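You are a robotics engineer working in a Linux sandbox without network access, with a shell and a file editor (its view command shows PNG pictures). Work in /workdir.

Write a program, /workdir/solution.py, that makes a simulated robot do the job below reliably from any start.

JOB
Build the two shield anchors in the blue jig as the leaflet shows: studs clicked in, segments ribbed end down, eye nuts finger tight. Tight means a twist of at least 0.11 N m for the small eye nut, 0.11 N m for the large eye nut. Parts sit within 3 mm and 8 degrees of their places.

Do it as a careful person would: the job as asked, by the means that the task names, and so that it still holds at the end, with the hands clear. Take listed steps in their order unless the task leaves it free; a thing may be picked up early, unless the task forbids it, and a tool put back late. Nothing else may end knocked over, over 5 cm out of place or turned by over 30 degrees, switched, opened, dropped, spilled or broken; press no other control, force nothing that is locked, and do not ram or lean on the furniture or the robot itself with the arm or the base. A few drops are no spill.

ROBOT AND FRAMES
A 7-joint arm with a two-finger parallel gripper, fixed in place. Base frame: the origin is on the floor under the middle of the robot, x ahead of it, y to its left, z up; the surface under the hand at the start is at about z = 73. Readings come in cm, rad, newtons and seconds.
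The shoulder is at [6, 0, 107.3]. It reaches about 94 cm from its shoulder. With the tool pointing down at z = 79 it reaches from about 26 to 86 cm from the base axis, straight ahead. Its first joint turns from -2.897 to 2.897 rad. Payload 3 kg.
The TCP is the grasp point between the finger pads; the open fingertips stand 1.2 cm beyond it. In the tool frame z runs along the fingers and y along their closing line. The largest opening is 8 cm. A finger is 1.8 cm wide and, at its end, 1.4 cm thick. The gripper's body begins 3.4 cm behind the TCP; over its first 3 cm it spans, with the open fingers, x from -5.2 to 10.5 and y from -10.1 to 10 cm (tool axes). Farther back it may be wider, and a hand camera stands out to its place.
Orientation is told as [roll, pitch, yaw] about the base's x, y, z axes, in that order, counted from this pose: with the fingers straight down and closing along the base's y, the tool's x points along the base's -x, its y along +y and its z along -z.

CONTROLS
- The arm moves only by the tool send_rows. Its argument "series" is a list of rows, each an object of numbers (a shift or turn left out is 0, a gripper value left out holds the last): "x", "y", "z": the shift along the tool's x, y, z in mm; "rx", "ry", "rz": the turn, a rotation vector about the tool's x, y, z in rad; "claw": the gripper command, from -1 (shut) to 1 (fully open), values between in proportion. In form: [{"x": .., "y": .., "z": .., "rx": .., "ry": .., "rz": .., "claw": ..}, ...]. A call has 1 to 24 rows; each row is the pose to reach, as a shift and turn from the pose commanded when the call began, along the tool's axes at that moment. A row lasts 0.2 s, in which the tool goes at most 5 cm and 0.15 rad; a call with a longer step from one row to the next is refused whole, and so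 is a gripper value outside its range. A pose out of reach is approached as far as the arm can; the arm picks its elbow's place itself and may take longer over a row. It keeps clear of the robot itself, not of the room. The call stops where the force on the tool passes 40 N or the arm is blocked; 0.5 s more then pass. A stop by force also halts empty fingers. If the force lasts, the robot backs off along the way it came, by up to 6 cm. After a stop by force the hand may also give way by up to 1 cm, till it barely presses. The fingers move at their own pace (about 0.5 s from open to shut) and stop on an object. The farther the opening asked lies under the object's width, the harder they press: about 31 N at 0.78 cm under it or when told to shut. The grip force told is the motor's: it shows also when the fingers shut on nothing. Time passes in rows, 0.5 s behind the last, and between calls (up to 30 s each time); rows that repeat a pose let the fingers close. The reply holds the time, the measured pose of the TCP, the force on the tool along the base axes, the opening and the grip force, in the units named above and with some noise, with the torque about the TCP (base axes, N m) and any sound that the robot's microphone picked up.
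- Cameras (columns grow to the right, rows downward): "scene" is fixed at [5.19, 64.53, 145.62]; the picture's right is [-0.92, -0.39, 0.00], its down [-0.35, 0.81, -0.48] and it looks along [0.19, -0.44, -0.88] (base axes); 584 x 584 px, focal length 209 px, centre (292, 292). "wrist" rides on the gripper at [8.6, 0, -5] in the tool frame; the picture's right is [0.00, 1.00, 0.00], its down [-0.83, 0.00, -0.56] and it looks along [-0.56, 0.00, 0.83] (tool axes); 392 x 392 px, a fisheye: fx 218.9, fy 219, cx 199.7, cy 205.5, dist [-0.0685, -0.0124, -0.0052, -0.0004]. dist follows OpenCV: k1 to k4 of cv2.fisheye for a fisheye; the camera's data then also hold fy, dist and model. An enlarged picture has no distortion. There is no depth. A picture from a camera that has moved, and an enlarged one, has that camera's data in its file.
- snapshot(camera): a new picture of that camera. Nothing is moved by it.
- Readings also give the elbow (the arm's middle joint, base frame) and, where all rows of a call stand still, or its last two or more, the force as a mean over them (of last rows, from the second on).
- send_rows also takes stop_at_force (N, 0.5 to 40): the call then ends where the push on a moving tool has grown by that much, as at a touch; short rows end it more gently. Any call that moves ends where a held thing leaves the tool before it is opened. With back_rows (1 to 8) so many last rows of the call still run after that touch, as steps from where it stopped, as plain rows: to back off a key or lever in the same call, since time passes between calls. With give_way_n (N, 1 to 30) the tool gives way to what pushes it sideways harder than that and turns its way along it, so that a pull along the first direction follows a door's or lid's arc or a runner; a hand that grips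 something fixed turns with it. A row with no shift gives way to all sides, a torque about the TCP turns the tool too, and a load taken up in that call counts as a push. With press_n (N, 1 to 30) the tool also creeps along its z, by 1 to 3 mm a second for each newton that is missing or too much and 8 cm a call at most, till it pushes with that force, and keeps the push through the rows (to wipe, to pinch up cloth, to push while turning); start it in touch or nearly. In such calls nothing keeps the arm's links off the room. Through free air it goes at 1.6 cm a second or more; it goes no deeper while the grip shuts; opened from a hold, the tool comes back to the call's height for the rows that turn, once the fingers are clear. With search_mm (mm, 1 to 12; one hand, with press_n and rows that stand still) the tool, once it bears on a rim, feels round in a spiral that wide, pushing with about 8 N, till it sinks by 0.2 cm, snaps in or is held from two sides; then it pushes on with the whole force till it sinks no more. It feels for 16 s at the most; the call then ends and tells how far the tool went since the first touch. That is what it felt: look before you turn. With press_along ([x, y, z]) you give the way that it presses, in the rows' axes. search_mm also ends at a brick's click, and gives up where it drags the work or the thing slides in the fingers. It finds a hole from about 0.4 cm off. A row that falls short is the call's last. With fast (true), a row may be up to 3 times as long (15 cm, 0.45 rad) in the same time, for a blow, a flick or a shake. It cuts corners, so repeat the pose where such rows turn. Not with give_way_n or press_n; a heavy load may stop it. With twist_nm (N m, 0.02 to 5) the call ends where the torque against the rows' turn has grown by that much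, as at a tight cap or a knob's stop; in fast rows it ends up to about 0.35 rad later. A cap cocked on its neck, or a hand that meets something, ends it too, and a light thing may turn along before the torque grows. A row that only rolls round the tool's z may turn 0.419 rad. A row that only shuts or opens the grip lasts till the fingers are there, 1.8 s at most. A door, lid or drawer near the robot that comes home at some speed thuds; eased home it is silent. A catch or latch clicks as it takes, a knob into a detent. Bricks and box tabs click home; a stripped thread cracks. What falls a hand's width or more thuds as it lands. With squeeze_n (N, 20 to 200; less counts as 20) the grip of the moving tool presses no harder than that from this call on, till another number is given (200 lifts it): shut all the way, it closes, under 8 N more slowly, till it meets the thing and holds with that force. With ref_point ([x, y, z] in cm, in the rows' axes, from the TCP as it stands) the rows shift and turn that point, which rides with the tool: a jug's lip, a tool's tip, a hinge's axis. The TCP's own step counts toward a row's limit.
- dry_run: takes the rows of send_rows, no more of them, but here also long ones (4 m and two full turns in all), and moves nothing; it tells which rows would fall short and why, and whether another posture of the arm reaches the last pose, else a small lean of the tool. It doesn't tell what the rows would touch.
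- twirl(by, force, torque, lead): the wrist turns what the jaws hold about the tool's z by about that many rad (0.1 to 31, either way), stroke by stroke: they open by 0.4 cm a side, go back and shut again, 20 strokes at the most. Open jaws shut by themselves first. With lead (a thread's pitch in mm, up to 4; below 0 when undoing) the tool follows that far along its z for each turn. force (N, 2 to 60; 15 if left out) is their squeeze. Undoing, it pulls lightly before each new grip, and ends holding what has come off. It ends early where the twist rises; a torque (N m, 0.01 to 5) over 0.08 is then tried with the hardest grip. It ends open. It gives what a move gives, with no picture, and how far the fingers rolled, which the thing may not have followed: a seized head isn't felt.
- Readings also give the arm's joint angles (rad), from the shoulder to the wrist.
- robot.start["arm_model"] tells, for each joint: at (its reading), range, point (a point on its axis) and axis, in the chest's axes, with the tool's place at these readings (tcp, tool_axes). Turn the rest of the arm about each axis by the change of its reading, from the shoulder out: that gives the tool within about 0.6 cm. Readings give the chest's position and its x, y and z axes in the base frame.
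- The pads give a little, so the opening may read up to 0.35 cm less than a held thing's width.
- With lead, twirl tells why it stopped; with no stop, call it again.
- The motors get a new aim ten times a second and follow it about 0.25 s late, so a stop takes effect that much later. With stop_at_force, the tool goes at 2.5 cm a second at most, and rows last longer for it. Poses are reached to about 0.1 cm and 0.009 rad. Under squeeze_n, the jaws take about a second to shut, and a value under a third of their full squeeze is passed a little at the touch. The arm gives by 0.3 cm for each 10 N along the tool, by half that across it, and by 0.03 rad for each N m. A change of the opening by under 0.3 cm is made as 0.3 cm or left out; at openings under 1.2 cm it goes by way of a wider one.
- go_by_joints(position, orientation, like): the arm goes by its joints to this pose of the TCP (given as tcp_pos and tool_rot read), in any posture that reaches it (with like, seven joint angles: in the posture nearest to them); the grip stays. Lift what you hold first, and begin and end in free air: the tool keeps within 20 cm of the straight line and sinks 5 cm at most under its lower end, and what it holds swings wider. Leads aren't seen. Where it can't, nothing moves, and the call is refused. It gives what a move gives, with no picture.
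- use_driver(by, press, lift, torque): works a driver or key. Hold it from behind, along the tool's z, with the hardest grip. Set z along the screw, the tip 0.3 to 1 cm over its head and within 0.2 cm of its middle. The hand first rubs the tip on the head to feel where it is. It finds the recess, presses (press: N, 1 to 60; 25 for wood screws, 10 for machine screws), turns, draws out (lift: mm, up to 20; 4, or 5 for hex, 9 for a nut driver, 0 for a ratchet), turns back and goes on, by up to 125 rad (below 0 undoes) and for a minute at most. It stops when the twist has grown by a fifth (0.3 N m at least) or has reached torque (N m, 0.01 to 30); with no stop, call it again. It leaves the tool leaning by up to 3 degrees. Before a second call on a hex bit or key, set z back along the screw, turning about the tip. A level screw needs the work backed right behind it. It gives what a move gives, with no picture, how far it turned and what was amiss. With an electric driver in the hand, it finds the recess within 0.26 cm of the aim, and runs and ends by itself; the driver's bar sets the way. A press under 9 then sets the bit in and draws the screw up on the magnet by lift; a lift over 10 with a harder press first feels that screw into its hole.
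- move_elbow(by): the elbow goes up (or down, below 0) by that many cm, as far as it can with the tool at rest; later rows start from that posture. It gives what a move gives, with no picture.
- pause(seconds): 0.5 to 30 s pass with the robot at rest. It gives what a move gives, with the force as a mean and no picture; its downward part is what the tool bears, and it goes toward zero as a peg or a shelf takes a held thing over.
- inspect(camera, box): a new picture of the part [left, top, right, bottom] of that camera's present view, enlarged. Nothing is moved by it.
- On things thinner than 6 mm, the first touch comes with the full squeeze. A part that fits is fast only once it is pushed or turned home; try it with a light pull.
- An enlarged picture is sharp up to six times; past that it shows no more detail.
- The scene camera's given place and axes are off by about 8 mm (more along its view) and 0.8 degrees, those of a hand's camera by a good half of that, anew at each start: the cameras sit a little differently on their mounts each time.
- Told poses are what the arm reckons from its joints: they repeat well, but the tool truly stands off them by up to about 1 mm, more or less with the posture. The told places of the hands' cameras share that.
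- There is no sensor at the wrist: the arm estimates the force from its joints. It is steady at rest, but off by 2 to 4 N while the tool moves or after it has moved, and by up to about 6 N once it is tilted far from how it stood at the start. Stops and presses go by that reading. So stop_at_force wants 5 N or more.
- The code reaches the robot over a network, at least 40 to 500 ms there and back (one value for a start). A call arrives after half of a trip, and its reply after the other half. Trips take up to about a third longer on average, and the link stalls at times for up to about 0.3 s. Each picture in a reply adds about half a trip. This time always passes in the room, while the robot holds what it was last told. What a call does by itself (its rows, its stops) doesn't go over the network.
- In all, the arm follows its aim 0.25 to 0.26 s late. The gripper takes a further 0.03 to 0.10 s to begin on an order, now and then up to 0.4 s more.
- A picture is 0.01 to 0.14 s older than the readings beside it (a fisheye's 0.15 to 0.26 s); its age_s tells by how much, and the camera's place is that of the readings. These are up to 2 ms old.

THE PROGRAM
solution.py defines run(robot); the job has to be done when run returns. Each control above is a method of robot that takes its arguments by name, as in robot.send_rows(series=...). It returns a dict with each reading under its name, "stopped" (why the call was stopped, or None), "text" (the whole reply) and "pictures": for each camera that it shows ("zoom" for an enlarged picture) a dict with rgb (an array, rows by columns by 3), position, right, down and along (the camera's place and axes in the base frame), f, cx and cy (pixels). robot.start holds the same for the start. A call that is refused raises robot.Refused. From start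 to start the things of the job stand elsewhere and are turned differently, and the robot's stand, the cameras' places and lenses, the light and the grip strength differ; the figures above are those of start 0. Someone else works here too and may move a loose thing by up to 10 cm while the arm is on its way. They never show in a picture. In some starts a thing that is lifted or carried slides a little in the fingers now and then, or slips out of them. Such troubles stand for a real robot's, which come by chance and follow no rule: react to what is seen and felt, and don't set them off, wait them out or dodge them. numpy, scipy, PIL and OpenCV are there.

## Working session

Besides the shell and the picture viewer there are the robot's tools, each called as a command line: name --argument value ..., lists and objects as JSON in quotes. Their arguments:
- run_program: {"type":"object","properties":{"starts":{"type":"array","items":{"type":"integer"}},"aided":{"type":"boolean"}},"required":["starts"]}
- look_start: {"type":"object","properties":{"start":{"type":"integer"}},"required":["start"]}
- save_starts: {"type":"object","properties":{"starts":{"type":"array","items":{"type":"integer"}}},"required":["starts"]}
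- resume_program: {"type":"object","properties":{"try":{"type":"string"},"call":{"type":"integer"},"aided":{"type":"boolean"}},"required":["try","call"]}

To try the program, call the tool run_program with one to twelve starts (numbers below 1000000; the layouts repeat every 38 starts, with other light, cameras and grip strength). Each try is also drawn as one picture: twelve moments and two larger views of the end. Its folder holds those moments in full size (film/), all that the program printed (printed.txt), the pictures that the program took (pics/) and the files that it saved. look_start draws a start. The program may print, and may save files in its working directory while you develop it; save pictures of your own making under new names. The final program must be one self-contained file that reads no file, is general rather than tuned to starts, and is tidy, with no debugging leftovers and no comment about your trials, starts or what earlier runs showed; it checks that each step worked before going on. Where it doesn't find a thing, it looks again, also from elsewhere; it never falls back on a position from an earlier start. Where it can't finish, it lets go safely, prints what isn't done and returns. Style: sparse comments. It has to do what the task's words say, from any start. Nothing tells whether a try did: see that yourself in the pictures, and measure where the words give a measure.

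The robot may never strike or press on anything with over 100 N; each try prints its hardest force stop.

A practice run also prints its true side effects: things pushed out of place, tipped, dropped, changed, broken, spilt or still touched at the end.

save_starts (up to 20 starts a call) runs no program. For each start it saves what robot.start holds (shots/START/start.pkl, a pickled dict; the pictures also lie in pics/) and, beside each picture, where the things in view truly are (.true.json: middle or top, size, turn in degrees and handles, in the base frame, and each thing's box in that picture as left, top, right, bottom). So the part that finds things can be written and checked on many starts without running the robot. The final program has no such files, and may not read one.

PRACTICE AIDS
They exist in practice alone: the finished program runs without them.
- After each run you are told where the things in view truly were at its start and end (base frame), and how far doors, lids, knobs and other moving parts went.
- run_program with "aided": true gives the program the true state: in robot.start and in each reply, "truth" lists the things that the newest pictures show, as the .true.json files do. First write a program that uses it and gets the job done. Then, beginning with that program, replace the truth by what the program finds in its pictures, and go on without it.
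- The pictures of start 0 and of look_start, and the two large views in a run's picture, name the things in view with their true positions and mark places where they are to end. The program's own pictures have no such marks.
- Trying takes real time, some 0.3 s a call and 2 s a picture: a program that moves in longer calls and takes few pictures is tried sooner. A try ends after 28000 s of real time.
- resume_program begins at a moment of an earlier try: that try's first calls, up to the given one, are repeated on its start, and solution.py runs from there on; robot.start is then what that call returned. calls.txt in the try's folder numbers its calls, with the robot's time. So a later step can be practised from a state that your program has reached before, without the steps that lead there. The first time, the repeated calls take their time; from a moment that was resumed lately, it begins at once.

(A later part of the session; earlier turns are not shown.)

```bash
cd /workdir && cat src/g_plan.py src/c_kin.py
```

```text
# ---------------------------------------------------------------- planning

SAFE_HEIGHT = 16.5
PAD_MIDDLE, PAD_HALF = 0.32, 0.88
BACK_OFF = Pose(-4.5 * EZ)
GENTLE, FIRM = 20, 200
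DRAG, CARRY, FIT = range(3)

Grasp = collections.namedtuple("Grasp", "pose width slack use cost")
Station = collections.namedtuple("Station", "cost index pose hover q")
Pick = collections.namedtuple("Pick", "cost part station grasp opening squeeze vantage floor low")
Shove = collections.namedtuple("Shove", "part station opening way on_top")


class Relief:
    """The heights of all things on the table, widened by each of the margins."""
    CELL = 0.15
    MARGINS = (0.15, 0.3, 0.6, 1.2, 2.4)

    def __init__(self, frame, bodies):
        self.frame = frame @ Pose((-72, -40, 0))
        self.size = np.int32(np.array([144, 100]) / self.CELL)
        heights = np.zeros(self.size.prod(), "f4")
        for body in bodies:
            np.maximum.at(heights, *self.cells(body.points))
        layers = [heights.reshape(self.size)]
        for growth in np.diff([0, *self.MARGINS]):
            reach = round(growth / self.CELL)
            disc = norm(grid((reach, reach), 1)).reshape(2 * reach + 1, -1) < reach + 0.45
            layers.append(cv2.dilate(layers[-1], np.uint8(disc)))
        self.heights = np.reshape(layers[1:], (len(self.MARGINS), -1))

    def cells(self, points):
        local = np.float32(self.frame.local(points))
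        cell = np.clip(np.int32(local[..., :2] / self.CELL), 0, self.size - 1)
        return cell[..., 0] * self.size[1] + cell[..., 1], local[..., 2]

    def depths(self, points):
        """For each margin, how far each point lies under the relief."""
        cells, z = self.cells(points)
        return self.heights[:, cells] - z


@functools.cache
def grasps(shape):
    """Tool poses in the part's frame. Slack is how far the fingers may be raised off an obstacle."""
    found = []

    def add(leans, turns, at, edge, width, slack, cost=0.0, use=FIT, frame=Pose()):
        for lean, turn in itertools.product({s * a * DEG for a in leans for s in (-1, 1)}, turns):
            R = rot(turn * DEG * EZ) @ rot(lean * EY) @ TOOL_DOWN
            pad = np.array([at[0], 0, at[1] + edge * PAD_HALF * (abs(np.cos(lean)) + abs(np.sin(lean)))])
            found.append(Grasp(frame @ Pose(pad - PAD_MIDDLE * R[:, 2], R), width, slack, use,
                               cost + 1.5 * abs(abs(lean) - leans[0] * DEG)))

    leans, level = (0, 8, 15, 22, 30, 38, 45, 60, 75, 90), (90, 75, 105, 60, 120, 45, 135, 30, 150)
    if shape.kind == "stud":
        add(leans, [0], (0, shape.height - 1.9), 0, 2 * shape.rim, 0.5)
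        add((90, 75, 60), [0], (0, shape.height - 4.0), 0, 2 * shape.rim, 0.5, 1.2)
        add(level, [0], (0, 4.5), 0, 2 * shape.rim, 0.5, 1.2, CARRY)
    elif shape.kind == "segment":
        corner, back = shape.rim * heading(SEGMENT_HALF), shape.inner * np.cos(SEGMENT_HALF)
        add(leans[:-1], (0, 180), (corner[0] + 0.2, shape.height - 1.15), 1, 2 * corner[1], 0.3)
        add([90], (0, 180), (corner[0], shape.height - 1.35), 1, 2 * corner[1], 0.75, 1.2)
        for skew in (0, -12, 12):
            add(leans, (90 + skew, 270 + skew), ((back + shape.rim) / 2, shape.height - 2), 1,
                shape.rim - back + abs(skew) / 100, 0.5, 1 + abs(skew) / 6, CARRY)
        for height, cost in ((4.8, 1), (1.7, 1.6), (shape.height - 1.5, 1.6)):
            add(level[:7], (0, 180), (corner[0], height), 0, 2 * corner[1], 0.9, cost, CARRY)
    elif shape.kind == "eye nut":
        u = shape.unit
        add(leans[:5], (0, 180), (0, 6.1 * u - PAD_MIDDLE), 0, 1.6 * u, 0)
        for slant in (0, -12, 12, -24, 24):
            eye = Pose(3.56 * u * EZ, rot(slant * DEG * EY))
            add(level, (90, 270), (0, 0), 0, 7.3 * u, 0.6, abs(slant) / 20, CARRY if slant else FIT, eye)
        for side, skew in itertools.product((-1, 1), (0, -14, 14)):
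            collar = Pose(0.8 * u * EZ, rot(side * 90 * DEG * EX))
            add(leans[:7], (skew, 180 + skew), (0, 0.9 * u), 1, 1.6 * u, 0.4, 1 + abs(skew) / 7, CARRY, collar)
        for side, yaw in itertools.product((-1, 1), range(-48, 49, 16)):
            lying = resting(shape, rot(yaw * DEG * EZ) @ rot(side * 106 * DEG * EX))
            left, *_, right = sorted(lying(shape.points) * (1, 1, 0), key=lambda point: point[1])
            if right[1] - left[1] < 7:
                between = lying.inv() @ Pose((left + right) / 2)
                add(leans[:7:2], (0, 180), (0, 0.1), 1, right[1] - left[1] - 0.1, 0.3, 2, DRAG, between)
        add((*level, 165), (90, 270), (0, u), -1, 2 * shape.rim, 0.5, 3, DRAG if shape.size else CARRY)
    else:
        lowest, slack = (-0.5, 0.7) if shape.kind == "washer" else (0.2, 0.35)
        add(leans, [0], (0, lowest), 1, 2 * shape.rim, slack)
        for aside in (-0.5, 0.5):
            add(leans[:5:2], [0], (aside, lowest), 1, 2 * shape.rim, slack + 0.15, 1.5, CARRY)
        add((180, 165, 150, 135, 130), [0], (0, shape.height - lowest - 0.1), -1, 2 * shape.rim, slack, 0, CARRY)
    return sorted(found, key=lambda grasp: grasp.cost)


def placed(poses, points):
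    return np.array([pose(points) for pose in poses])


class Planner:
    PALM = np.concatenate([box.surface(1.1) for box in Hand.BODY])
    FINGERS = Hand(8).points
    BALL = np.array([-EZ, *[np.cos(a) * heading(k * np.pi / 4) - np.sin(a) * EZ for a in (0, 0.8) for k in range(8)]])
    FINGER_COSTS = np.array([2.0, 0.8, 0.0])
    SHOVE_AXES = [turn.R @ TOOL_DOWN @ rot(15 * DEG * tilt)
                  for turn in spins(24) for tilt in (0 * EX, EX, -EX, EY, -EY)]

    def __init__(self, kin, frame, bodies, cramped):
        self.kin, self.frame, self.relief = kin, frame, Relief(frame, bodies)
        self.palm_prices = np.array([0.0, 0.4, 1.2, 6.0 if cramped else np.inf, np.inf])

    def palm_costs(self, poses):
        depths = self.relief.depths(placed(poses, self.PALM))[1:].max(-1)
        return self.palm_prices[np.sum(depths > np.c_[[-0.25, -0.45, -0.45, -0.45]], 0)]

    def fingers_clear(self, poses):
        return self.relief.depths(placed(poses, self.FINGERS))[-1].max(-1) < -1

    def links_clear(self, q):
        _, R, joints, axes = self.kin.forward(q)
        elbow, wrist, last = joints[:, 3], joints[:, 5], joints[:, 6]
        balls = [(wrist + part * (elbow - wrist), 6.5) for part in (0, 0.15, 0.3, 0.5)]
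        balls += [(wrist + side * 7 * axes[:, 5], 5.5) for side in (-1, 1)]
        balls += [(last + along * R[:, :, 2], 5.0) for along in (-3, -7, -11.5)]
        points = np.concatenate([centre[:, None] + radius * self.BALL for centre, radius in balls], 1)
        return self.relief.depths(points)[-1].max(-1) < -1

    def climb(self, points):
        """How far the points have to rise to be at a safe height."""
        return max(self.frame.p[2] + SAFE_HEIGHT - points[:, 2].min(), self.relief.depths(points)[3].max() + 2)

    def station(self, poses, load, costs=0.0, back_off=False):
        """The cheapest of the tool poses that can be reached straight down from a safe height."""
        costs = costs + self.palm_costs(poses)
        if back_off:
            costs = costs + self.palm_costs([pose @ BACK_OFF for pose in poses])
        indices = np.flatnonzero(np.isfinite(costs))
        if not len(indices):
            return None
        poses = [poses[k] for k in indices]
        q, strain = self.kin.postures(poses)
        hovers = [x.shifted(max(self.climb(x(np.r_[load, self.FINGERS])), 4) * EZ) for x in poses]
        q_hover, ok = self.kin.solve(hovers, q)
        if back_off:
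            ok &= self.kin.solve([pose @ BACK_OFF for pose in poses], q)[1]
        total = np.where(ok & self.links_clear(q), costs[indices] + (strain + self.kin.strain(q_hover)) / 2, np.inf)
        k = total.argmin()
        return Station(total[k], indices[k], poses[k], hovers[k], q_hover[k]) if np.isfinite(total[k]) else None

    def take(self, part, grasp):
        """The best way to come down on the part with this grasp."""
        turns = spins(24 if part.shape.kind in ROUND else 1)
        poses = [part.pose @ turn @ grasp.pose for turn in turns]
        poses = [pose for pose in poses if pose.z[2] < 0.1 and abs(pose.R[2, 1]) < 0.6]
        if not poses:
            return None
        openings = [grasp.width + gap for gap in (2.0, 1.2, 0.8)]
        depths = [self.relief.depths(placed(poses, Hand(opening).points))[:3].max(-1) for opening in openings]
        depths = np.concatenate(depths) + 0.1
        lifts = np.maximum(depths, 0)
        costs = np.where(lifts <= grasp.slack, 2 * lifts + np.tile(self.FINGER_COSTS, 3)[:, None], np.inf)
        choice = costs.argmin(0)
        depths = depths[choice, np.arange(len(poses))]
        poses = [pose.shifted(max(depth, 0) * EZ) for pose, depth in zip(poses, depths)]
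        tilts = [2 * abs(pose.R[2, 1]) for pose in poses]
        station = self.station(poses, Hand(0).points, costs.min(0) + tilts)
        if not station:
            return None
        depth = depths[station.index]
        squeeze = GENTLE if part.shape.kind == "segment" and part.pose.z[2] > 0.9 else FIRM
        vantage = max(4, part.points[:, 2].max() + 2.2 - station.pose.p[2],
                      self.relief.depths(station.pose(self.FINGERS))[1].max() + 0.5)
        return Pick(grasp.cost + station.cost, part, station, grasp, openings[choice[station.index] // 3],
                    squeeze, vantage, station.pose.p[2] + min(depth, 0), depth > 0.5)

    def put(self, held, seats):
        """The best way to bring a held body, given in the tool frame, to one of the seats."""
        poses = [seat @ held.pose.inv() for seat in seats]
        return self.station(poses, held.points, back_off=True)

    def plan(self, part, seats=None, use=CARRY, failed=()):
        """The cheapest pick of the part that also serves to bring it to one of the seats."""
        best = None
        for grasp in grasps(part.shape):
            handicap = 0.3 * failed.count(grasp) ** 2
            if grasp.use < use or (best and grasp.cost + handicap >= best.cost):
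                continue
            pick = self.take(part, grasp)
            if pick and (not best or pick.cost + handicap < best.cost):
                put = seats and self.put(Body(part.shape, grasp.pose.inv()), seats)
                cost = pick.cost + handicap + (put.cost if put else np.inf if seats else 0)
                if cost < (best.cost if best else np.inf):
                    best = pick._replace(cost=cost)
        return best

    def drags(self, pick):
        """Level shifts along which the gripped part and the hand stay clear, those toward the robot first."""
        start = pick.station.pose
        load = np.r_[start.local(pick.part.points[::3]), Hand(pick.grasp.width).points]
        shifts = [length * heading(k * np.pi / 8) for k in range(16) for length in (3, 6, 9)]
        for shift in sorted(shifts, key=lambda shift: abs(self.kin.radius(start.p + shift) - 56)):
            way = [start.shifted(part * shift + 0.4 * EZ) for part in np.linspace(0.2, 1, 9)]
            q, strain = self.kin.postures(way)
            if self.relief.depths(placed(way, load))[0].max() < 0 and self.links_clear(q).all():
                if np.isfinite(strain + self.palm_costs(way)).all():
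                    yield shift

    def shove(self, part, shift, bare, on_top):
        """The best way for a fingertip to shift the part, from behind or by bearing on it. Bare lacks the part."""
        along, points = unit(shift), part.points
        aside = np.cross(EZ, along)
        way = np.linspace(0, 1, 7)[:, None, None] * (shift + along)
        if np.mean(bare.relief.depths(points[::3] + 0.3 * EZ + way[1:-1])[0] > 0, 1).max() > 0.04:
            return None
        points = points[np.abs((points - part.middle) @ aside) < 1.6]
        foot, slack = np.r_[part.middle[:2], points[:, 2].min()], max(0.6 * np.ptp(points[:, 2]), 0.2)
        behind = ((points - foot) @ along).min() - 1.7
        starts = [(-0.6, 0), (0, 0), (0.6, 0)] if on_top else [(behind, 0), (behind, -0.7), (behind, 0.7)]
        for opening, tips in ((0, [0]), (8, [-4.7, 4.7])):
            fingers, poses, costs = Hand(opening).points, [], []
            for R, tip, (k, (ahead, off)) in itertools.product(self.SHOVE_AXES, tips, enumerate(starts)):
                pose = Pose(foot + ahead * along + off * aside - R @ (0, tip, 1.2), R)
                lift = max(self.relief.depths(pose(fingers))[0].max() + 0.1, 0)
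                most = lift - 0.15 if on_top else slack
                if (on_top or lift < most) and np.isfinite(self.palm_costs([pose.shifted(most * EZ)])[0]):
                    least = bare.relief.depths(pose(fingers) + way)[0].max() + 0.1
                    if least < most:
                        poses.append(pose.shifted(max(lift, least) * EZ))
                        askew = 30 * (1 + R[2, 2]) if on_top else abs(np.sin(2 * angle_between(R[:, 1], along)))
                        costs.append(0.4 * k + askew + self.palm_costs([poses[-1].shifted(*at) for at in way]).max())
            station = self.station(poses, fingers, np.array(costs)) if poses else None
            if station and self.kin.solve([station.pose.shifted(shift + along)], [station.q])[1][0]:
                return Shove(part, station, opening, shift + along, on_top)

    def openness(self):
        """Cells on the ground, and how handy each is: level, far from tall things and edges, and in easy reach."""
        cells = floor_grid(self.frame, (CHEST_CORNER[0] - 1, BENCH_X[1]), BENCH_Y, 1.0)
        own, _, _, nearby, _ = self.relief.depths(cells)
        edt = ndimage.distance_transform_edt
        merit = np.minimum(edt(nearby < np.minimum(own, BOARD_TOP) + 0.2), 6) + 0.4 * np.minimum(edt(nearby < 5), 14)
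        merit -= 0.5 * np.maximum(np.abs(self.kin.radius(cells) - 58) - 14, 0)
        x, y, _ = np.moveaxis(self.frame.local(cells), -1, 0)
        merit += 0.4 * np.minimum(np.minimum.reduce([x - BENCH_X[0], BENCH_X[1] - x, y - BENCH_Y[0]]) - 15, 0)
        return cells + own[..., None] * EZ, merit

    def merit(self, point):
        cells, merit = self.openness
        return merit.flat[norm(cells - point).argmin()]

    def free_spots(self, count, shunned=()):
        cells, merit = self.openness
        merit = merit - sum(2.0 * (norm(cells - place) < 9) for place in shunned)
        for _ in range(count):
            spot = cells[np.unravel_index(merit.argmax(), merit.shape)]
            merit[norm(cells - spot) < 6] = -np.inf
            yield spot

    def intrusion(self, postures, load):
        """How far the hand and its load sag, or come into the widened relief, on the joints' way."""
        q = np.concatenate([np.linspace(a, b, 20) for a, b in zip(postures, postures[1:])])
        points = placed(map(Pose, *self.kin.forward(q)[:2]), np.r_[self.PALM, load])
        sags = self.frame.p[2] + SAFE_HEIGHT - 4 - points[..., 2]
        depths = np.r_[self.relief.depths(points)[2:], [sags]].max(-1)
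        allowed = np.maximum(depths[:, [0, -1]].max(1, keepdims=True) + 0.2, -1.5)
        return max((depths - allowed).max(), 0) + 3 * (not self.links_clear(q).all())

    def route(self, start, goal, load):
        """Postures from start to goal, by way of higher and nearer ones where the direct way isn't clear."""
        routes = [[start, goal]]
        ends = [self.kin.pose(q) for q in routes[0]]
        hub = self.frame((0, -8, 0))
        for rise, inward in ((5, 0.0), (5, 0.15), (10, 0.05), (10, 0.3), (18, 0.3), (18, 0.7)):
            if not self.intrusion(routes[-1], load):
                return routes[-1]
            vias = [end.shifted(rise * EZ + inward * (hub - end.p) * (1, 1, 0)) for end in ends]
            routes.append([start, *self.kin.solve(vias, routes[0])[0], goal])
        return min(routes, key=lambda route: self.intrusion(route, load))


# ---------------------------------------------------------------- arm kinematics

TOOL_DOWN = np.diag([-1.0, 1.0, -1.0])


def tool_axes(yaw, lean=0.0):
    """Fingers down, then leant by lean to point along the heading yaw; the camera trails."""
    return rot(yaw * EZ) @ rot(-lean * EY) @ TOOL_DOWN


class Kinematics:
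    ELBOW_LEAST, WRIST_LEAST = 0.62, -0.05
    MAST = (-16, 16.5)  # the camera mast on the robot's stand

    def __init__(self, start):
        model = start["arm_model"]
        chest = Pose(start["chest position"], np.array(start["chest axes"]).T)
        self.at = np.array(model["at"])
        self.points = chest(model["point"])
        self.axes = unit(np.array(model["axis"]) @ chest.R.T)
        self.tool = chest @ Pose(model["tcp"], rot(rotvec(np.array(model["tool_axes"]).T)))
        self.low, self.high = (np.array(model["range"]) + [0.1, -0.1]).T
        self.low[[3, 5]] = self.ELBOW_LEAST, self.WRIST_LEAST
        self.shoulder = self.points[0]
        self.cross = np.array([np.cross(np.eye(3), a) for a in self.axes])
        self.refused = []

    def bearing(self, point):
        return np.arctan2(point[1] - self.shoulder[1], point[0] - self.shoulder[0])

    def radius(self, point):
        return norm(point[..., :2] - self.shoulder[:2])

    def forward(self, q):
        """Tool points, tool axes, joint points and joint axes for rows of joint angles."""
        d = (q - self.at)[..., None, None]
        turns = np.eye(3) + np.sin(d) * self.cross + (1 - np.cos(d)) * (self.cross @ self.cross)
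        R, p = np.tile(np.eye(3), (len(q), 1, 1)), np.tile(self.shoulder, (len(q), 1))
        points, axes = [], []
        for k, link in enumerate(np.diff([*self.points, self.tool.p], axis=0)):
            points.append(p)
            axes.append(R @ self.axes[k])
            R = R @ turns[:, k]
            p = p + R @ link
        return p, R @ self.tool.R, np.stack(points, 1), np.stack(axes, 1)

    def pose(self, q):
        p, R, _, _ = self.forward(q[None])
        return Pose(p[0], R[0])

    def solve(self, poses, seeds, relax=0.0, rounds=14):
        """Joint angles near the seeds that reach the poses, and which of them do."""
        goal_p, goal_R = np.array([x.p for x in poses]), np.array([x.R for x in poses])
        q = np.array(seeds, float)
        for k in range(rounds + 1):
            p, R, points, axes = self.forward(q)
            error = np.c_[(goal_p - p) / 30, rotvec(goal_R @ R.transpose(0, 2, 1))]
            if k == rounds or (not relax and norm(error).max() < 1e-3):
                return q, norm(error) < 3e-3
            Jt = np.concatenate([np.cross(axes, p[:, None] - points) / 30, axes], -1)
            J = Jt.transpose(0, 2, 1)
            drift = -q * [0, 0, 1, 0, 0.1, 0, 0] * relax * (k < rounds - 6)
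            rest = error[..., None] - J @ drift[..., None]
            step = drift + (Jt @ np.linalg.solve(J @ Jt + 2e-3 * np.eye(6), rest))[..., 0]
            step *= np.minimum(1, 0.6 / (np.abs(step).max(1, keepdims=True) + 1e-9))
            q = np.clip(q + step, self.low, self.high)

    def strain(self, q):
        """How awkward each posture is: twisted, near a joint's end, near the mast or like a refused one."""
        room = np.minimum(q - self.low, self.high - q)
        joints = self.forward(q)[2][..., :2]
        gap = norm(np.linspace(joints[:, [0, 5]], joints[:, [3]], 9) - self.MAST).min((0, 2))
        return (q ** 2 @ [0, 0, 0.6, 0, 0.06, 0, 0] + 0.02 * (q[:, 6] + 0.8) ** 2
                + 4 * np.sum(np.maximum(0.3 - room, 0) ** 2, -1) + 0.5 * np.maximum(17 - gap, 0) ** 2
                + sum(6.0 * (norm(q - old) < 0.5) for old in self.refused))

    def postures(self, poses):
        """The easiest elbow-up posture for each pose and its strain (inf if out of reach)."""
        wrists = [(0, 1.0, 0.6), (0, 1.0, -2.2), (1.7, 0.8, -2.0), (-1.7, 0.8, 0.9), (1.7, 0.8, 0.9),
                  (-1.7, 0.8, -2.0)]
        seeds = [(self.bearing(x.p), 0.5, 0, 1.8, *w) for x in poses for w in wrists]
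        q, ok = self.solve([x for x in poses for _ in wrists], seeds, 0.4, 22)
        strain = np.where(ok & (np.abs(q[:, 2]) < 0.9), self.strain(q), np.inf).reshape(len(poses), -1)
        return q.reshape(len(poses), -1, 7)[np.arange(len(poses)), strain.argmin(1)], strain.min(1)
```

```bash
cd /workdir && head -c 1500 runs/065_start243/calls.txt; echo; wc runs/065_start243/calls.txt; ls runs/065_start243/pics | head -8; cat tmp/near.py; cat src/h_bench.py src/i_scout.py src/e_arm.py
```

```text
1 2.1 s go_by_joints
2 2.2 s inspect
3 3.5 s send_rows
4 3.6 s inspect
5 3.7 s inspect
6 4.9 s send_rows
7 5.0 s inspect
8 5.1 s inspect
9 6.8 s go_by_joints
10 6.8 s inspect
11 6.9 s inspect
12 9.3 s go_by_joints
13 9.4 s inspect
14 9.5 s inspect
15 11.8 s go_by_joints
16 11.8 s inspect
17 11.9 s inspect
18 14.2 s go_by_joints
19 16.4 s go_by_joints
20 16.5 s inspect
21 16.6 s inspect
22 18.7 s go_by_joints
23 18.8 s inspect
24 18.9 s inspect
25 21.1 s go_by_joints
26 23.2 s go_by_joints
27 23.3 s inspect
28 23.4 s inspect
29 24.2 s send_rows
30 26.6 s go_by_joints
31 26.7 s inspect
32 26.8 s inspect
33 29.0 s go_by_joints
34 29.1 s inspect
35 29.2 s inspect
36 34.2 s go_by_joints
37 34.2 s inspect
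38 36.7 s go_by_joints
39 36.8 s inspect
40 39.1 s go_by_joints
41 39.2 s inspect
42 42.1 s go_by_joints
43 42.2 s inspect
44 44.3 s go_by_joints
45 44.4 s inspect
46 47.0 s go_by_joints
47 47.1 s inspect
48 49.4 s go_by_joints
49 49.4 s inspect
50 52.3 s go_by_joints
51 52.4 s inspect
52 54.7 s go_by_joints
53 54.7 s inspect
54 57.3 s go_by_joints
55 57.3 s inspect
56 60.1 s go_by_joints
57 60.2 s inspect
58 63.0 s go_by_joints
59 63.1 s inspect
60 65.3 s go_by_joints
61 65.4 s inspect
62 68.0 s go_by_joints
63 68.0 s inspect
64 70.2 s go_by_joints
65 70.3 s inspect
66 73.2 s go_by_joints
67 73.2 s inspect
68 75.4 s go_by_joints
69 75.5 s inspect
70 78.1 s go_by_joints
71 78.1 s inspect
72 80.6 s go_by_joints
73 80.7 s inspect
74 83.4 s go_by_joints
75 83.5 s inspect
76 86.5 s go
 2573 10292 61071 runs/065_start243/calls.txt
000_scene.json
000_scene.png
000_wrist.json
000_wrist.png
002_zoom.json
002_zoom.png
004_zoom.json
004_zoom.png
import sys,glob,json,numpy as np,cv2
run,x,y,z,a,b=sys.argv[1],*map(float,sys.argv[2:7]); step=int(sys.argv[7]) if len(sys.argv)>7 else 1
P=np.array([x,y,z]); ims=[]
for f in sorted(glob.glob(f'runs/{run}/pics/*.json'),key=lambda f:int(f.split('/')[-1].split('_')[0])):
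    n=int(f.split('/')[-1].split('_')[0]); d=json.load(open(f))
    if not a<=n<=b or 'position' not in d: continue
    v=P-d['position']; im=cv2.imread(f[:-5]+'.png')
    u=np.array([v@d['right'],v@d['down']])/(v@d['along'])*d['f']+[d['cx'],d['cy']]
    if v@d['along']>0 and (u>0).all() and (u<im.shape[0]).all():
        im=cv2.resize(im,(200,200),interpolation=cv2.INTER_AREA)[::-1,::-1].copy(); cv2.putText(im,str(n),(3,16),0,.55,(0,255,255),2); ims.append(im)
ims=ims[::step][:35]; print(len(ims)); ims+=[0*ims[0]]*(-len(ims)%7)
cv2.imwrite('tmp/m.png',np.vstack([np.hstack(ims[i:i+7]) for i in range(0,len(ims),7)]))


# ---------------------------------------------------------------- the bench

class Lost(Exception):
    """A step went wrong and can be tried again; carries a message and the place to look at."""


class Stuck(Exception):
    """The job can't go on."""


class Bench:
    """What is known about the things on the table, and the arm's ways among them."""

    def __init__(self, arm):
        self.arm, self.kin = arm, arm.kin
        self.frame = Pose((55, 0, TABLE_Z), rot(-90 * DEG * EZ))
        self.fixed, self.loose, self.built, self.refuted = [], [], [], []
        self.held, self.cramped = None, False
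        self.planned = None, None

    @property
    def bodies(self):
        return self.fixed + self.loose + self.built

    def planner_with(self, parts):
        return Planner(self.kin, self.frame, self.fixed + parts, self.cramped)

    @property
    def planner(self):
        state = [self.frame, self.cramped, *self.bodies]
        if self.planned[0] != state:
            self.planned = state, self.planner_with(self.loose + self.built)
        return self.planned[1]

    @property
    def load(self):
        points = Hand(self.arm.opening).points
        return np.r_[points, self.held.points[::3]] if self.held else points

    def on_table(self, points):
        local = self.frame.local(points)[..., :2]
        return np.all(local == np.clip(local, *np.transpose([BENCH_X, BENCH_Y])), -1)

    def around(self, point, but=None):
        return [body for body in self.bodies if body is not but and body.shape.kind not in ("leaflet", "chest")
                and norm(body.middle - point) < body.shape.reach + 9]

    @contextlib.contextmanager
    def minding(self, part):
        """Keeps the hand clear of a part that is not yet known to be there."""
        self.built.append(part)
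        try:
            yield
        finally:
            self.built.remove(part)

    def missing(self):
        """How many parts of each shape are unaccounted for."""
        needed = {shape: 3 if kind == "segment" else 1 for parts in PARTS for kind, shape in parts.items()}
        return collections.Counter(needed) - collections.Counter(body.shape for body in self.loose + self.built)

    def rise(self, extra=0):
        arm = self.arm
        for inward in (0, 0.4):
            lack = extra + self.planner.climb(arm.aim(np.r_[self.load, Planner.FINGERS]))
            way = lack * (EZ - inward * heading(self.kin.bearing(arm.aim.p)))
            if lack < 0.5 or arm.move(arm.aim.shifted(way)) or arm.reply["stopped"]:
                return

    def travel(self, goal, q):
        for extra in (0, 8):
            self.rise(extra)
            route = self.planner.route(self.arm.q, q, self.load)
            try:
                if all(self.leg(start, end, goal if end is q else None) for start, end in zip(route, route[1:])):
                    return
            except self.arm.robot.Refused as refusal:
                self.kin.refused.append(q)
                raise Lost("the arm found no way", self.arm.tool.p) from refusal
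        raise Stuck(f"the arm was stopped on its way: {self.arm.reply['stopped']}")

    def leg(self, start, end, goal=None):
        self.check_hold()
        change = np.abs(end - start).max()
        if change < 2:
            try:
                arrived = self.arm.swing(goal or self.kin.pose(end), end)
                self.check_hold()
                return arrived
            except self.arm.robot.Refused:
                if change < 0.3:
                    raise
        return self.leg(start, (start + end) / 2) and self.leg((start + end) / 2, end, goal)

    def go(self, poses):
        """Goes to the first of the poses that is in easy reach."""
        q, strain = self.kin.postures(poses)
        costs = strain + 0.25 * np.arange(len(poses)) + self.planner.palm_costs(poses)
        costs[~(self.planner.links_clear(q) & self.planner.fingers_clear(poses))] = np.inf
        for k in np.argsort(costs)[:min(np.isfinite(costs).sum(), 3)]:
            with contextlib.suppress(Lost):
                self.travel(poses[k], q[k])
                return True
        return False

    def look_at(self, centre, radius, distance, sides=(-30, 30), lean=0, facing=None):
        """Pictures of a place from some degrees to either side of a bearing, by default that from the robot."""
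        facing, pictures = self.kin.bearing(centre) if facing is None else facing, []
        for side in sorted(sides, key=lambda side: heading(facing + side * DEG) @ self.arm.tool.R[:, 0]):
            axes = [tool_axes(facing + (side + turn) * DEG, (lean + more) * DEG)
                    for turn in (0, -25, 25, -50, 50) for more in (0, -12, 12, 22)]
            if self.go([self.arm.viewpoint(centre, distance, R) for R in axes]):
                pictures.append(self.arm.look(centre, radius))
        return pictures

    def check_hold(self):
        if self.held and self.arm.empty:
            raise Lost(f"the {self.held.shape.name} slipped out", self.arm.tool.p)


# ---------------------------------------------------------------- looking around

class Scout:
    """Finds the jig, the furniture and the loose parts with the wrist camera."""
    JIG_VIEWS = ((0, -25, 24, 0), (0, 15, 27, 10), (-70, -10, 24, 0), (70, -10, 24, 0), (150, -25, 26, 0),
                 (0, 0, 20, 0))
    TILES = [(x, y, 2) for x in (-33, -9, 15, 39) for y in (-12, 15)]

    def __init__(self, bench):
        self.bench, self.arm, self.kin = bench, bench.arm, bench.kin
        self.boards, self.warmth = [], 0.0

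    def put_eye(self, eye):
        bearing = self.kin.bearing(eye)
        eye = eye + heading(bearing) * (np.clip(self.kin.radius(eye), 35, 62) - self.kin.radius(eye))
        axes = [tool_axes(bearing, lean * DEG) for lean in (-10, 0, 10)]
        return self.bench.go([self.arm.viewpoint(at, 0, R) for at in (eye, eye - 10 * heading(bearing)) for R in axes])

    def spot_jig(self):
        arm = self.arm
        pictures = [Picture(data) for data in arm.robot.start["pictures"].values()]
        for bearing in (0, 45, 90, -45, -90, 0):
            jig = spot_jig(pictures, self.kin)
            if jig:
                axes = [tool_axes(self.kin.bearing(jig.middle), lean * DEG) for lean in (-15, -5, 5)]
                self.bench.go([arm.viewpoint(jig.middle, 40, R) for R in axes])
                jig = spot_jig([arm.look(jig.middle, 17)], self.kin)
                if jig:
                    yield jig
            self.put_eye(self.kin.shoulder + 40 * heading(bearing * DEG) + 12 * EZ)
            pictures = [Picture(arm.robot.snapshot(camera="wrist")["pictures"]["wrist"])]

    def find_jig(self):
        """Measures the jig, and with it how the camera sits on the hand."""
        arm, bench = self.arm, self.bench
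        for jig in self.spot_jig():
            bench.frame, bench.fixed = jig.pose, [jig]
            of_fingers, of_jig = [], []
            for opening in (3, 8):
                arm.grip(opening)
                of_fingers += [(arm.look(arm.tool(side * (opening / 2 + 0.5) * EY), 1.8), arm.opening)
                               for side in (-1, 1)]
            ends = jig.pose([(-7.5, 0, 2.5), (7.5, 0, 2.5)])
            for yaw, lean, distance, above in self.JIG_VIEWS:
                facing = self.kin.bearing(jig.middle) + yaw * DEG
                axes = [tool_axes(facing, (lean + more) * DEG) for more in (0, 10, 20)]
                if bench.go([arm.viewpoint(jig.pose(5 * EZ), distance, R, above * DEG) for R in axes]):
                    of_jig += [arm.look(end, 5.5) for end in ends]
            for x in (26, -22):
                if self.put_eye(jig.pose((x, -8, 36))):
                    of_jig += [arm.look(end, 5.5) for end in ends]
            for picture, _ in of_fingers:
                picture.fingers.pose = picture.told @ arm.told_mount.inv()
            mount, jig = calibrate(jig, of_jig, of_fingers)
            if jig.score > 0.3:
                arm.mount, bench.frame, bench.fixed = mount, jig.pose, [jig]
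                return
        raise Stuck("the jig wasn't found")

    def find_furniture(self):
        bench, frame = self.bench, self.bench.frame
        away = np.arctan2(frame.R[1, 1], frame.R[0, 1])
        corner = frame(np.add(CHEST_CORNER, (-6, 7, 0)))
        bench.fixed.append(find_chest(frame, bench.look_at(corner, 14, 42, (33, 55, 77), 19, away)))
        bench.fixed.append(find_leaflet(frame, bench.look_at(frame((-2, 26, 13)), 29, 56, (-22, 0, 22), 20, away)))

    def survey(self, sides, limit):
        """Takes stock of the whole table anew."""
        bench, frame = self.bench, self.bench.frame
        tiles = [picture for tile in self.TILES for picture in bench.look_at(frame(tile), 16, 44, sides)]
        if not self.boards:
            self.warmth = np.median([np.median(tile.tones[..., 1:].sum(-1)) for tile in tiles])
            bench.fixed[1:1] = self.boards = find_boards(frame, tiles)
        bench.loose = []
        self.collect(tiles, floor_grid(frame, BENCH_X, BENCH_Y, 0.5), sides, limit, SEEN)

    def search_near(self, place):
        frame = self.bench.frame
        x, y, _ = frame.local(place)
        xs, ys = np.clip((x - 17, x + 17), *BENCH_X), np.clip((y - 17, y + 17), *BENCH_Y)
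        pictures = self.bench.look_at(frame((x, y, 2)), 17, 44)
        if pictures and min(np.ptp(xs), np.ptp(ys)) > 2:
            self.collect(pictures, floor_grid(frame, xs, ys, 0.5), (-30, 30), 0.5, SURE)

    def complete(self):
        """Surveys the table from changing sides while a part is missing."""
        for sides, limit in (((-30, 30), 0.7), ((-65, 5), 0.4), ((-5, 65), 0.25)):
            if self.bench.missing():
                self.survey(sides, limit)

    def identify(self, site, close_ups, oddness):
        """The missing parts that seem to lie around a place."""
        bench, frame, others = self.bench, self.bench.frame, self.bench.around(site)
        for picture in close_ups:
            picture.blank(others)
        spots = site + grid((5.1, 5.1, 0), 0.3) @ frame.R.T
        spots = ground(bench.fixed, spots[bench.on_table(spots)])
        if oddness == 2:
            spots = np.concatenate([spots - drop * EZ for drop in (0, 0.9, 1.8)])
            spots = spots[spots[:, 2] > frame.p[2] - 0.1]
        guesses = [guess for shape in bench.missing() for guess in sightings(shape, oddness, close_ups, spots, 2)]
        for guess in sorted(guesses, key=lambda guess: -guess.score)[:8]:
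            if guess.score > 0.3 and not any(overlap(guess, part) for part in bench.loose if part.score > 0.75):
                body = settle(guess, close_ups, others)
                if bench.on_table(body.middle) and not any(overlap(body, other) for other in bench.fixed):
                    yield body

    def collect(self, pictures, cells, sides, limit, least):
        """Looks closely wherever the pictures show something, and takes note of the missing parts among it."""
        bench, known, visited, found = self.bench, list(self.bench.loose), [], []

        def visit(place, within):
            if all(norm(place - site) > within for site, _ in visited):
                visited.append((place, bench.look_at(place, 8, 28, sides)))
            return min(visited, key=lambda view: norm(place - view[0]))[1]

        def note(body, close_ups, bonus):
            support = slide(body, close_ups, grid((0.1, 0.1, 0), 0.1), 0.1, bench.fixed[:3]).score
            doubts = sum(old.shape is body.shape and norm(old.middle - body.middle) < 1 for old in bench.refuted)
            score = (body.score + support) / 2 - 0.08 * max(doubts - 1, 0)
            if score > SEEN and looks_right(body, close_ups, bench.fixed[:3], self.warmth):
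                found.append(Body(body.shape, body.pose, score + bonus))
                choose(SURE)

        def choose(score):
            bench.loose = list(known)
            for body in sorted(found, key=lambda body: -body.score - 0.03 * body.shape.reach):
                if body.score > score and bench.missing()[body.shape]:
                    if not any(overlap(body, other) for other in bench.loose + bench.built):
                        bench.loose.append(levelled(body, bench.fixed))

        def examine(site, close_ups, oddness):
            for body in self.identify(site, close_ups, oddness) if close_ups and bench.missing() else []:
                note(body, close_ups, 0.04 - 0.03 * oddness)

        for home in [Body(shape, pose) for shape in bench.missing() for pose in home_places(self.boards, shape)]:
            if norm(cells - home.pose.p).min() < 3 and (close_ups := visit(home.middle, 5.2)):
                shifts = grid((0.3, 0.3, 0), 0.1)
                note(search([home], close_ups, shifts, rest_spread(home), bench.fixed[:3]), close_ups, 0.12)
        for picture in pictures:
            picture.blank([*bench.bodies, picture.fingers])
        at_homes = list(visited)
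        for site in itertools.islice(busy_places(pictures, cells, limit), 24):
            if bench.missing():
                examine(site, visit(site + 2 * EZ, 0), 0)
        for oddness, views in enumerate((at_homes, visited[len(at_homes):] + at_homes, visited)):
            for site, close_ups in views:
                examine(site, close_ups, oddness)
        choose(least)


# ---------------------------------------------------------------- the robot

class Arm:
    def __init__(self, robot):
        self.robot, self.kin = robot, Kinematics(robot.start)
        self.sounds, self.slipped = [], False
        self.read(robot.start)
        self.aim = self.tool
        self.lens = Picture(robot.start["pictures"]["wrist"])
        self.told_mount, self.looks = self.tool.inv() @ self.lens.told, 1
        self.mount = Pose()

    def read(self, reply):
        self.reply = reply
        self.tool = Pose(reply["tcp_pos"], Rotation.from_euler("xyz", reply["tool_rot"]).as_matrix() @ TOOL_DOWN)
        self.q = np.array(reply["joint angles"])
        self.opening = reply["gripper_width"]
        self.force = np.array(reply["wrist_force"])
        self.sounds += [line for line in reply["text"].splitlines() if line.startswith("heard")]
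        self.slipped |= self.stopped_by("left the tool")
        return reply

    def stopped_by(self, cause):
        return cause in (self.reply["stopped"] or "")

    @property
    def empty(self):
        return self.slipped or self.opening < 0.4

    def heard(self, sound):
        return any(sound in line for line in self.sounds)

    @property
    def camera(self):
        return self.told_mount @ self.mount

    def rows(self, poses, opening=None, **options):
        """Sends the poses as rows; false if the tool was stopped or fell short."""
        series = []
        for pose in poses:
            step = self.aim.inv() @ pose
            series.append(dict(zip(("x", "y", "z", "rx", "ry", "rz"), map(float, [*10 * step.p, *rotvec(step.R)]))))
            if opening is not None:
                series[-1]["claw"] = float(np.clip(opening / 4 - 1, -1, 1))
        reply = self.read(self.robot.send_rows(series=series, **options))
        done = not reply["stopped"] and "out of reach" not in reply["text"]
        self.aim = poses[-1] if done and "press_n" not in options else self.tool
        return done

    def move(self, goal, speed=15.0, **options):
        while True:
            turn = norm(rotvec(goal.R @ self.aim.R.T))
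            count = int(max(norm(goal.p - self.aim.p) / (0.2 * speed), turn / 0.13)) + 1
            done = self.rows([self.aim.toward(goal, (k + 1) / count) for k in range(min(count, 24))], **options)
            if count <= 24 or not done:
                return done

    def trim(self):
        """Takes the present lag behind the commanded pose as lasting, as it does on a way that goes on."""
        self.aim = self.tool

    def grip(self, opening, **options):
        if not self.rows([self.aim], opening, **options):
            self.rows([self.aim], opening, **options)
        self.slipped = False

    def swing(self, goal, q):
        with warnings.catch_warnings():
            warnings.filterwarnings("ignore", "Gimbal lock")
            angles = Rotation.from_matrix(goal.R @ TOOL_DOWN).as_euler("xyz")
        reply = self.read(self.robot.go_by_joints(position=goal.p.tolist(), orientation=angles.tolist(),
                                                  like=q.tolist()))
        self.aim = self.tool if reply["stopped"] else goal
        return not reply["stopped"]

    def viewpoint(self, target, distance, R, above=0.0):
        """The tool pose with axes R whose camera sees the target that angle above its middle."""
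        return Pose(target - R @ self.camera(distance * rot(above * EX) @ EZ), R)

    def look(self, centre, radius):
        self.lens.pose = self.tool @ self.camera
        across = turn_onto(EZ, centre - self.lens.pose.p)
        pixels = self.lens.pixels(centre + radius * heading(np.arange(8) * np.pi / 4) @ across.T)
        middle = np.clip((pixels.min(0) + pixels.max(0)) / 2, 35, self.lens.size - 35)
        half = np.clip(np.ptp(pixels, axis=0).max() / 2, 33, min(*middle, *self.lens.size - middle))
        reply = self.robot.inspect(camera="wrist", box=[*map(float, middle - half), *map(float, middle + half)])
        picture = Picture(reply["pictures"]["zoom"], self.mount)
        self.looks += 1
        self.told_mount = self.told_mount.toward(self.tool.inv() @ picture.told, 1 / self.looks)
        picture.fingers = Body(Hand(self.opening), picture.told @ self.told_mount.inv())
        return picture
```

```bash
cd /workdir && python tmp/near.py 065_start243 81 43 75 250 1000; awk '$2>600 && $2<900' runs/065_start243/calls.txt | awk 'NR%12==0' | tr '\n' ';'
```

```text
35
468 636.6 s inspect;480 655.0 s go_by_joints;492 670.1 s go_by_joints;504 684.9 s go_by_joints;516 701.3 s go_by_joints;528 718.6 s go_by_joints;540 734.2 s go_by_joints;552 751.0 s go_by_joints;564 768.4 s go_by_joints;576 785.1 s go_by_joints;588 800.0 s go_by_joints;600 815.0 s go_by_joints;612 860.1 s go_by_joints;624 876.4 s inspect;636 890.0 s go_by_joints;
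```

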